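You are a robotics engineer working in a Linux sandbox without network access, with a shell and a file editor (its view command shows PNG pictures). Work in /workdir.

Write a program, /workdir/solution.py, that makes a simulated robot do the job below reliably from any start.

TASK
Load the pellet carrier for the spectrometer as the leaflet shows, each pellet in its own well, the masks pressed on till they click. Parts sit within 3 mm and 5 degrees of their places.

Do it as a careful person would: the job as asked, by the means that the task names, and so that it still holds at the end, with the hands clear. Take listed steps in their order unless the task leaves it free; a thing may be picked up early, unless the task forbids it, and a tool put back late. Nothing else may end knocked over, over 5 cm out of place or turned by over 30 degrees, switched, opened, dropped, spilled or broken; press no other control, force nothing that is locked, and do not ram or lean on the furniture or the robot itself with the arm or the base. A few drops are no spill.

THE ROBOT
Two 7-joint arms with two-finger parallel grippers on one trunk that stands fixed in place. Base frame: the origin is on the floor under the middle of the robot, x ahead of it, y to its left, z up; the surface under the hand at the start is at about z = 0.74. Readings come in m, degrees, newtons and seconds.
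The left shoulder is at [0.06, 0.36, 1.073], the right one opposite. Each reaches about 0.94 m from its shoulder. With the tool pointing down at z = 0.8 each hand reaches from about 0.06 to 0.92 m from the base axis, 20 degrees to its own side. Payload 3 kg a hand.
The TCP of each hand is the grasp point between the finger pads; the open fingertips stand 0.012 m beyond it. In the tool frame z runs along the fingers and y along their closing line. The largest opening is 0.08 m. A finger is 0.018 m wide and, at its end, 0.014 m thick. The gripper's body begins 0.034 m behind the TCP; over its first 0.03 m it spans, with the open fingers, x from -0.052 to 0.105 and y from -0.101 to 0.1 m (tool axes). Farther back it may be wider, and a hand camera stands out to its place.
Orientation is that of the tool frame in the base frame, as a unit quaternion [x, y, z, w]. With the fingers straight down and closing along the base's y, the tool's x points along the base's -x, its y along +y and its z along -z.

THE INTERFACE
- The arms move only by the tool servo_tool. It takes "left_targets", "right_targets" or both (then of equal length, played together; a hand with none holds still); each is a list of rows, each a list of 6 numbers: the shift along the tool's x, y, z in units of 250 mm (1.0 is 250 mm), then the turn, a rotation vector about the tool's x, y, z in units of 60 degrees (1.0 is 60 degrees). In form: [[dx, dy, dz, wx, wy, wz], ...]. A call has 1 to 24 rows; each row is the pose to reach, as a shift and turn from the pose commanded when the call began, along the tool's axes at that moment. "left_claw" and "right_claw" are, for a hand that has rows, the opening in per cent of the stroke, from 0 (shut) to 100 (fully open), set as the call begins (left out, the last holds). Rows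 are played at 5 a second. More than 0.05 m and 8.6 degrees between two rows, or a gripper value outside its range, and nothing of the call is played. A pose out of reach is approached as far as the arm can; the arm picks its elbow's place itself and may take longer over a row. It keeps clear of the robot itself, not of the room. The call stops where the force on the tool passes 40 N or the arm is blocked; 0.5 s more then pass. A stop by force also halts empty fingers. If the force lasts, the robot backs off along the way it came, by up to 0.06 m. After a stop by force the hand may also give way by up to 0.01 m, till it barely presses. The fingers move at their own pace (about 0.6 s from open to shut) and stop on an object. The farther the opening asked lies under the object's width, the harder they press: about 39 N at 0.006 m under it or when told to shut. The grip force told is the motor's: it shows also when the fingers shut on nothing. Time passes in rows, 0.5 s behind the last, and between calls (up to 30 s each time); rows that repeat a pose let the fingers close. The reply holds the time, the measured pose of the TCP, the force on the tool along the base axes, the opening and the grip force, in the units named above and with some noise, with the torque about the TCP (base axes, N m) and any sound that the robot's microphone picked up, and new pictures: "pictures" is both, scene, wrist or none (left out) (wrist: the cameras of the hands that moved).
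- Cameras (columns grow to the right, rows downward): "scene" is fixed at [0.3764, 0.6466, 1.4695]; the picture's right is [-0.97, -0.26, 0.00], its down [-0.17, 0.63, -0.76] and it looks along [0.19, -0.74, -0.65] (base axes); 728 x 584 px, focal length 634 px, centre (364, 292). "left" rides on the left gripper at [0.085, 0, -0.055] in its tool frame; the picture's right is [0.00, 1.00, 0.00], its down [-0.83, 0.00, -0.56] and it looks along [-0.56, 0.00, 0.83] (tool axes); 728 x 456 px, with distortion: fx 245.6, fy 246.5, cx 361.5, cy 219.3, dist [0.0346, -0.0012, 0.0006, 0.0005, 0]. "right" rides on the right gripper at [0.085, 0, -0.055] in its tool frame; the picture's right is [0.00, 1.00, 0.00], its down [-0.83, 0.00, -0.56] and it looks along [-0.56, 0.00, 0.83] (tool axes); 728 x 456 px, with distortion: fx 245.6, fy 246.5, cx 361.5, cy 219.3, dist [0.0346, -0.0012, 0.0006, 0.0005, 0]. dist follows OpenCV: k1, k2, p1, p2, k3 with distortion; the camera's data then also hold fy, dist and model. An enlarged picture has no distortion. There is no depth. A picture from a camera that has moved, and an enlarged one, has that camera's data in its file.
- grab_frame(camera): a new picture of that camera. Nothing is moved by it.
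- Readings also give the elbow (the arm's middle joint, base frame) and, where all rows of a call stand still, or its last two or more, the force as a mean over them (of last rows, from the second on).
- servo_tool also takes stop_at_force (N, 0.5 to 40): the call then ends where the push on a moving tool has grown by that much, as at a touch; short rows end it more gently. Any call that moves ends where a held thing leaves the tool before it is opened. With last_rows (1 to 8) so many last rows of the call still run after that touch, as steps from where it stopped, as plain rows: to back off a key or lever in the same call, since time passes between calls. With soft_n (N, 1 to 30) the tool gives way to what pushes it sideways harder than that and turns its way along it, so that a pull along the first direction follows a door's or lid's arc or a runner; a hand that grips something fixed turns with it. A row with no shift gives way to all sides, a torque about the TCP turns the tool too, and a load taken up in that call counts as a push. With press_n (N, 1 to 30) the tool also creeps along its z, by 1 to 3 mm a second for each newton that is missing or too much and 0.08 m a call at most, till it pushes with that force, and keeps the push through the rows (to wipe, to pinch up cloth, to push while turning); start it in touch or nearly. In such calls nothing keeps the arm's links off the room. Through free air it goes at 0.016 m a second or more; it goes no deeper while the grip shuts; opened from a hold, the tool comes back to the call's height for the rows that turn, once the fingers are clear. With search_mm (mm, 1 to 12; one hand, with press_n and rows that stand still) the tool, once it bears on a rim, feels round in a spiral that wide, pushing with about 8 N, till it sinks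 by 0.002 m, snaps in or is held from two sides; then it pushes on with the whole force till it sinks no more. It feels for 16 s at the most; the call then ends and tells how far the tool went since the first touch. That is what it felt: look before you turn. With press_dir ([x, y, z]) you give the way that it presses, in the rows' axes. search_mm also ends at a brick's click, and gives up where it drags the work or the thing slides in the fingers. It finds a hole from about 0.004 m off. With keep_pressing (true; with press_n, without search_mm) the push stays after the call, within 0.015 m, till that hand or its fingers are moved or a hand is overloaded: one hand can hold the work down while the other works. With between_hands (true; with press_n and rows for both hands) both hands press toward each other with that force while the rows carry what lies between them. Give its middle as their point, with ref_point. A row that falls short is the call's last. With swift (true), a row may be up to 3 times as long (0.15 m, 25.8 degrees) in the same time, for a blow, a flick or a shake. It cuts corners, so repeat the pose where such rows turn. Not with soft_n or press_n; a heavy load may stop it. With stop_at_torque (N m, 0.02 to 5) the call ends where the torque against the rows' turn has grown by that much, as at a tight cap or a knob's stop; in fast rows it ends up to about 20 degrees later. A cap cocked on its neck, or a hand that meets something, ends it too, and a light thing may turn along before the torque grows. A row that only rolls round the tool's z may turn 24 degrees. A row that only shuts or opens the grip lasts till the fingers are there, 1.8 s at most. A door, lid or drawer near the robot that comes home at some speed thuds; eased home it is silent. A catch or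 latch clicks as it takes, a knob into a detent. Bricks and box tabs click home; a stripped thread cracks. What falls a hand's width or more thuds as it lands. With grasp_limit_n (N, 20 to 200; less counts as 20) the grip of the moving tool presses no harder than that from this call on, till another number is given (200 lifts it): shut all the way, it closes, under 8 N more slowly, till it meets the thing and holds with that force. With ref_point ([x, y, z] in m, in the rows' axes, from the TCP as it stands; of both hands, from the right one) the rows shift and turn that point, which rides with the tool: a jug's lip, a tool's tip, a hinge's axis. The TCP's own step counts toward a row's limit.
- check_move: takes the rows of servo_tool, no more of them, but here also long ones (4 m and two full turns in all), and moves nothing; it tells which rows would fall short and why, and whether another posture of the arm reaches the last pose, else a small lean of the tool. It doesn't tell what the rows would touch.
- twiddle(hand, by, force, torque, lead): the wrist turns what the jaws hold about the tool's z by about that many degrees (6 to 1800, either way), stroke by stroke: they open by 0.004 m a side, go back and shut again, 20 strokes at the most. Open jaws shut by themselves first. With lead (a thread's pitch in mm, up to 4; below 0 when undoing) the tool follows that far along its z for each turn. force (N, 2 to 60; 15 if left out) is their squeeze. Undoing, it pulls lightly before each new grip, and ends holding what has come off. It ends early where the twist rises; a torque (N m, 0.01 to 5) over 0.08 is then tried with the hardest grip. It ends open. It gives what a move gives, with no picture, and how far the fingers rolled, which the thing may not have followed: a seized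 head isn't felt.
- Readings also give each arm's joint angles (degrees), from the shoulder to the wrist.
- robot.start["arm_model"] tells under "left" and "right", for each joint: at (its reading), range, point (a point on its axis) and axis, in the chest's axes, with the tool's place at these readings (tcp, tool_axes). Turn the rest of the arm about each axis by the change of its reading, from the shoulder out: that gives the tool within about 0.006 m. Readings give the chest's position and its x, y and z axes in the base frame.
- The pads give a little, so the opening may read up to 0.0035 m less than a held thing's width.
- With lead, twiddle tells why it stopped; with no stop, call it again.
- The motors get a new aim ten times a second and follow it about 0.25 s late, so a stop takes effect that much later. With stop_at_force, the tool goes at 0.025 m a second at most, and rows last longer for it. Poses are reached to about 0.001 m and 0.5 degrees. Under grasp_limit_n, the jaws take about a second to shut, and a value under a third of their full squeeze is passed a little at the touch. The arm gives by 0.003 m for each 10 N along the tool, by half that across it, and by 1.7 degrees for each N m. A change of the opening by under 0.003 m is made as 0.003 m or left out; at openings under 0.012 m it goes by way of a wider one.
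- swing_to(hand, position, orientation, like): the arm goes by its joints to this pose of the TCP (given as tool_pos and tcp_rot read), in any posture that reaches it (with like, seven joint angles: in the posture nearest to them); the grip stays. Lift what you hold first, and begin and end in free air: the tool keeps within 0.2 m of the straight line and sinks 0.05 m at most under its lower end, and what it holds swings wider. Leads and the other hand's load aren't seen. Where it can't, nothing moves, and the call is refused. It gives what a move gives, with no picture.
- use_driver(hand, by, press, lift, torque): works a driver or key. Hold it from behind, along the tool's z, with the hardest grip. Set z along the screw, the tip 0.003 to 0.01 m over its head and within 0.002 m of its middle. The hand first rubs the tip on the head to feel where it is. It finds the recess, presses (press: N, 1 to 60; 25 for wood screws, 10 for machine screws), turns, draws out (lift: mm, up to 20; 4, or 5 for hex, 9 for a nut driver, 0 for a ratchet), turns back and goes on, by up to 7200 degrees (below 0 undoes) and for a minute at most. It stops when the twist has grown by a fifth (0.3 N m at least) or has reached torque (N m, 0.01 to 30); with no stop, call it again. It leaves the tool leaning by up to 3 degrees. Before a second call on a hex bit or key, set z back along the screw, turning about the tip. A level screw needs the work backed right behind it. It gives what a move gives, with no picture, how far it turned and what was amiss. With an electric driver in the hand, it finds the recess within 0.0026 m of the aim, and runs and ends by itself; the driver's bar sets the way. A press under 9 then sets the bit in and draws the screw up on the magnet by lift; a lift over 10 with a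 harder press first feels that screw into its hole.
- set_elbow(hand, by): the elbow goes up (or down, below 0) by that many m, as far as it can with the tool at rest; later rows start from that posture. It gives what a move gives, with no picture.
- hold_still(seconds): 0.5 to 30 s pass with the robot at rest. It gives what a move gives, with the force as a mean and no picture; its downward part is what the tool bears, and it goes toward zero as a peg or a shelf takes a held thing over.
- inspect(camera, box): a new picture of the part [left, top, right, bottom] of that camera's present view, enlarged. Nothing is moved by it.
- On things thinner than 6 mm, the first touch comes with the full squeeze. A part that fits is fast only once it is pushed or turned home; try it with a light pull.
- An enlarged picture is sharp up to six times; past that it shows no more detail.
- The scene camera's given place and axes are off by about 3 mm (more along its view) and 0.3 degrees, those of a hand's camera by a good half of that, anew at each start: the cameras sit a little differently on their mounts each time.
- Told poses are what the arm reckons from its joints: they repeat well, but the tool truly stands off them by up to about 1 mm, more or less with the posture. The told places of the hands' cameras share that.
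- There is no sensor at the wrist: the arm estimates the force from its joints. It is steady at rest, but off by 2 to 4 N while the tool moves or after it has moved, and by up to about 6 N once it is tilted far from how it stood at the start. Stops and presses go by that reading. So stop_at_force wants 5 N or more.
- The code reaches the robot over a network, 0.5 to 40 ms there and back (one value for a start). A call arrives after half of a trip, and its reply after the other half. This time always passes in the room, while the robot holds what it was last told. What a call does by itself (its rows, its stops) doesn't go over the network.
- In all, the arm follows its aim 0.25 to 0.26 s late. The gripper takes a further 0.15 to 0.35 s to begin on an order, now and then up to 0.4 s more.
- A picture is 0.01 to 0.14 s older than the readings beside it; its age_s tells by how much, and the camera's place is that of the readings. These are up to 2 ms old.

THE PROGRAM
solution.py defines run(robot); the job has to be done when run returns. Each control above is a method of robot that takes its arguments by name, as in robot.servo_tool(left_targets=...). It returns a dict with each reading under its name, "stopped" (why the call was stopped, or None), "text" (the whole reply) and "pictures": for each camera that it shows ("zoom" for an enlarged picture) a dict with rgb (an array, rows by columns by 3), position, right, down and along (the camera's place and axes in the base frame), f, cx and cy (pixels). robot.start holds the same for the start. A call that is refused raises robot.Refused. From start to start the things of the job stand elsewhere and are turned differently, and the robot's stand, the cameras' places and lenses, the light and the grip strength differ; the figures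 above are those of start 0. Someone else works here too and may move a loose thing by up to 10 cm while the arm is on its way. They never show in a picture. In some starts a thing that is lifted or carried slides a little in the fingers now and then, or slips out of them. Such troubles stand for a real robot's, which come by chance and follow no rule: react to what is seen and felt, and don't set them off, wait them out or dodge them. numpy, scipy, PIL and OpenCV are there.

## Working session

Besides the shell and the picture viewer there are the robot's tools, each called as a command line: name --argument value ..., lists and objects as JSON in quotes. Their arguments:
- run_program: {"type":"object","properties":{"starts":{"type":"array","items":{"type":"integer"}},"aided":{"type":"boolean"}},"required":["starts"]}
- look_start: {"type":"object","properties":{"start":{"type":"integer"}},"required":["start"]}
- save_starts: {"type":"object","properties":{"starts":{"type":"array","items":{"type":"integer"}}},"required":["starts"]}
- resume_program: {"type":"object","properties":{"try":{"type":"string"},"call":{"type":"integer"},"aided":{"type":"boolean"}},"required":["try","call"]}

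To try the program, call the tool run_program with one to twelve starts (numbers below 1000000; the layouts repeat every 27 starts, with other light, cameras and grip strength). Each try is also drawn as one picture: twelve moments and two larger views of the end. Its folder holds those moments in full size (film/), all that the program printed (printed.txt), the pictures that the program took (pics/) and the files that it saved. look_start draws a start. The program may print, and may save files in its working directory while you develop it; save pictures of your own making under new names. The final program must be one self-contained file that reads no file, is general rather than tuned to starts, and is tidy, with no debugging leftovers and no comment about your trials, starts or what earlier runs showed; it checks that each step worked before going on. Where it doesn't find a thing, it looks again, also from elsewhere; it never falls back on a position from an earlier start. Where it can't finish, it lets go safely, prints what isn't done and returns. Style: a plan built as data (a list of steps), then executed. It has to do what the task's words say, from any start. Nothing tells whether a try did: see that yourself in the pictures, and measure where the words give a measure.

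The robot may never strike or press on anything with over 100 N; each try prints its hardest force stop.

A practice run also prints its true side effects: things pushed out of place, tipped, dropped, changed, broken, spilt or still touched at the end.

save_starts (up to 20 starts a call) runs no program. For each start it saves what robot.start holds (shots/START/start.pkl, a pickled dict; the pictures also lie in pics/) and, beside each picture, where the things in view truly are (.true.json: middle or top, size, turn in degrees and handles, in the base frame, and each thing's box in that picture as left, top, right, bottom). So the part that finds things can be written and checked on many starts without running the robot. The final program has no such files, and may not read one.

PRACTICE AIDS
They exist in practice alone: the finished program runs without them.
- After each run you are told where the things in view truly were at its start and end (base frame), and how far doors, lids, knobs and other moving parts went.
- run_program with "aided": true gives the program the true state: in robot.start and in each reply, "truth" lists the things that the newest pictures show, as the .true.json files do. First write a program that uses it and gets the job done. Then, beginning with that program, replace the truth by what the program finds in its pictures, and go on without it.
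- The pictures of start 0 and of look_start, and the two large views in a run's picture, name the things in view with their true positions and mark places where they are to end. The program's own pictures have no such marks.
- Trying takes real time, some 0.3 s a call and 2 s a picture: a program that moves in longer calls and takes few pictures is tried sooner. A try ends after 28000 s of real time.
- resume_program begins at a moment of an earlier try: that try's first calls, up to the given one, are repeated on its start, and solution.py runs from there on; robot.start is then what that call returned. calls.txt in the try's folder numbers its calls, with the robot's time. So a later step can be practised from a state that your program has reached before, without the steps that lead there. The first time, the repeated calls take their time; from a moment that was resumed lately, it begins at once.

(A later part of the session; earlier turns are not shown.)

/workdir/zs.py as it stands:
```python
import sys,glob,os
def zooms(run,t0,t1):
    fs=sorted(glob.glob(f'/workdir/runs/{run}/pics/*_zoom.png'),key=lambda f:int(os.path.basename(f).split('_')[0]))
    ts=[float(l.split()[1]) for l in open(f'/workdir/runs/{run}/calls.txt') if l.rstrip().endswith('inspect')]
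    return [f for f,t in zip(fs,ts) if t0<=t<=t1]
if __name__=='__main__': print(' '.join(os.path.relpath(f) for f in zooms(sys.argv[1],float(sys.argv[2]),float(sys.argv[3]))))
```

```bash
cd /workdir
python sheet.py 032_; for k in "slipped out" "slid too far|not in the fingers" "not where it was" "carrier is loaded" "Not done"; do echo "$k: $(cat runs/03[012]_*/printed.txt | grep -cE "$k") in $(grep -lE "$k" runs/03[012]_*/printed.txt | wc -l) tries"; done; cat runs/03[012]_*/printed.txt | grep -vE "slipped out|slid too far|not in the fingers|not where it was|carrier is loaded"; md5sum solution.py final_v2.py runs/03[012]_*/solution.py | cut -c1-32 | uniq -c
```

```text
032_start234 ['z27/l0.7', 'z27/l0.7', 'z27/l0.5', 'z27/l0.4', 'z27/l0.9']
032_start235 ['z32/l0.4', 'z32/l0.6', 'z31/l0.9', 'z32/l0.4', 'z32/l0.3']
032_start236 ['z29/l0.2', 'z29/l0.1', 'z30/l0.5', 'z30/l0.1', 'z30/l0.3']
032_start237 ['z32/l0.2', 'z32/l0.2', 'z32/l0.2', 'z32/l0.0', 'z32/l0.6']
032_start238 ['z32/l0.6', 'z31/l0.5', 'z32/l0.3', 'z32/l0.6', 'z32/l0.4']
032_start239 ['z32/l0.4', 'z31/l0.4', 'z31/l0.5', 'z31/l0.5', 'z32/l0.4']
032_start240 ['z28/l0.4', 'z30/l0.8', 'z30/l0.6', 'z30/l0.2', 'z30/l0.6']
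032_start241 ['z31/l0.2', 'z30/l0.8', 'z30/l0.8', 'z31/l0.3', 'z30/l0.3']
032_start242 ['z30/l0.1', 'z30/l0.5', 'z30/l0.3', 'z33/l3.1', 'z31/l0.6']
slipped out: 21 in 12 tries
slid too far|not in the fingers: 3 in 3 tries
not where it was: 9 in 9 tries
carrier is loaded: 27 in 27 tries
Not done: 0 in 0 tries
     29 1f990f838ebd1d371566889c8e2cab18
```

View /workdir/pics/m1.png

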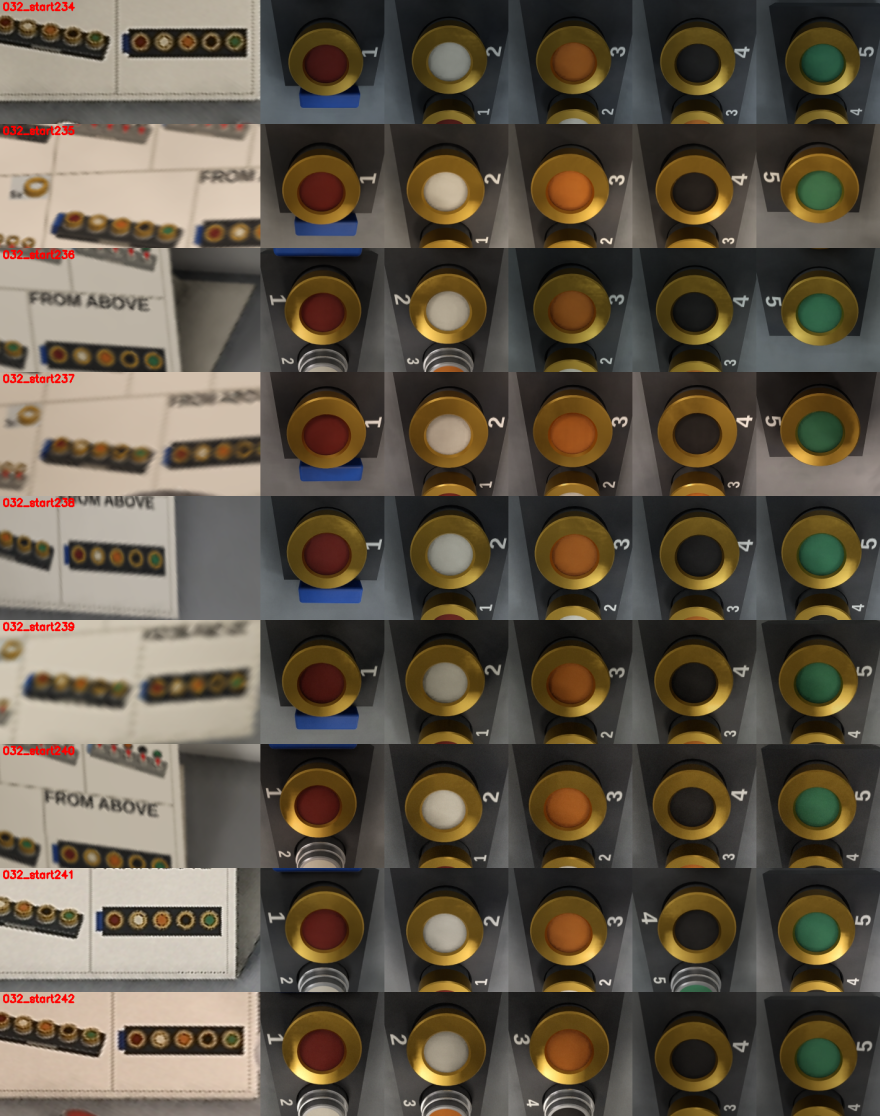

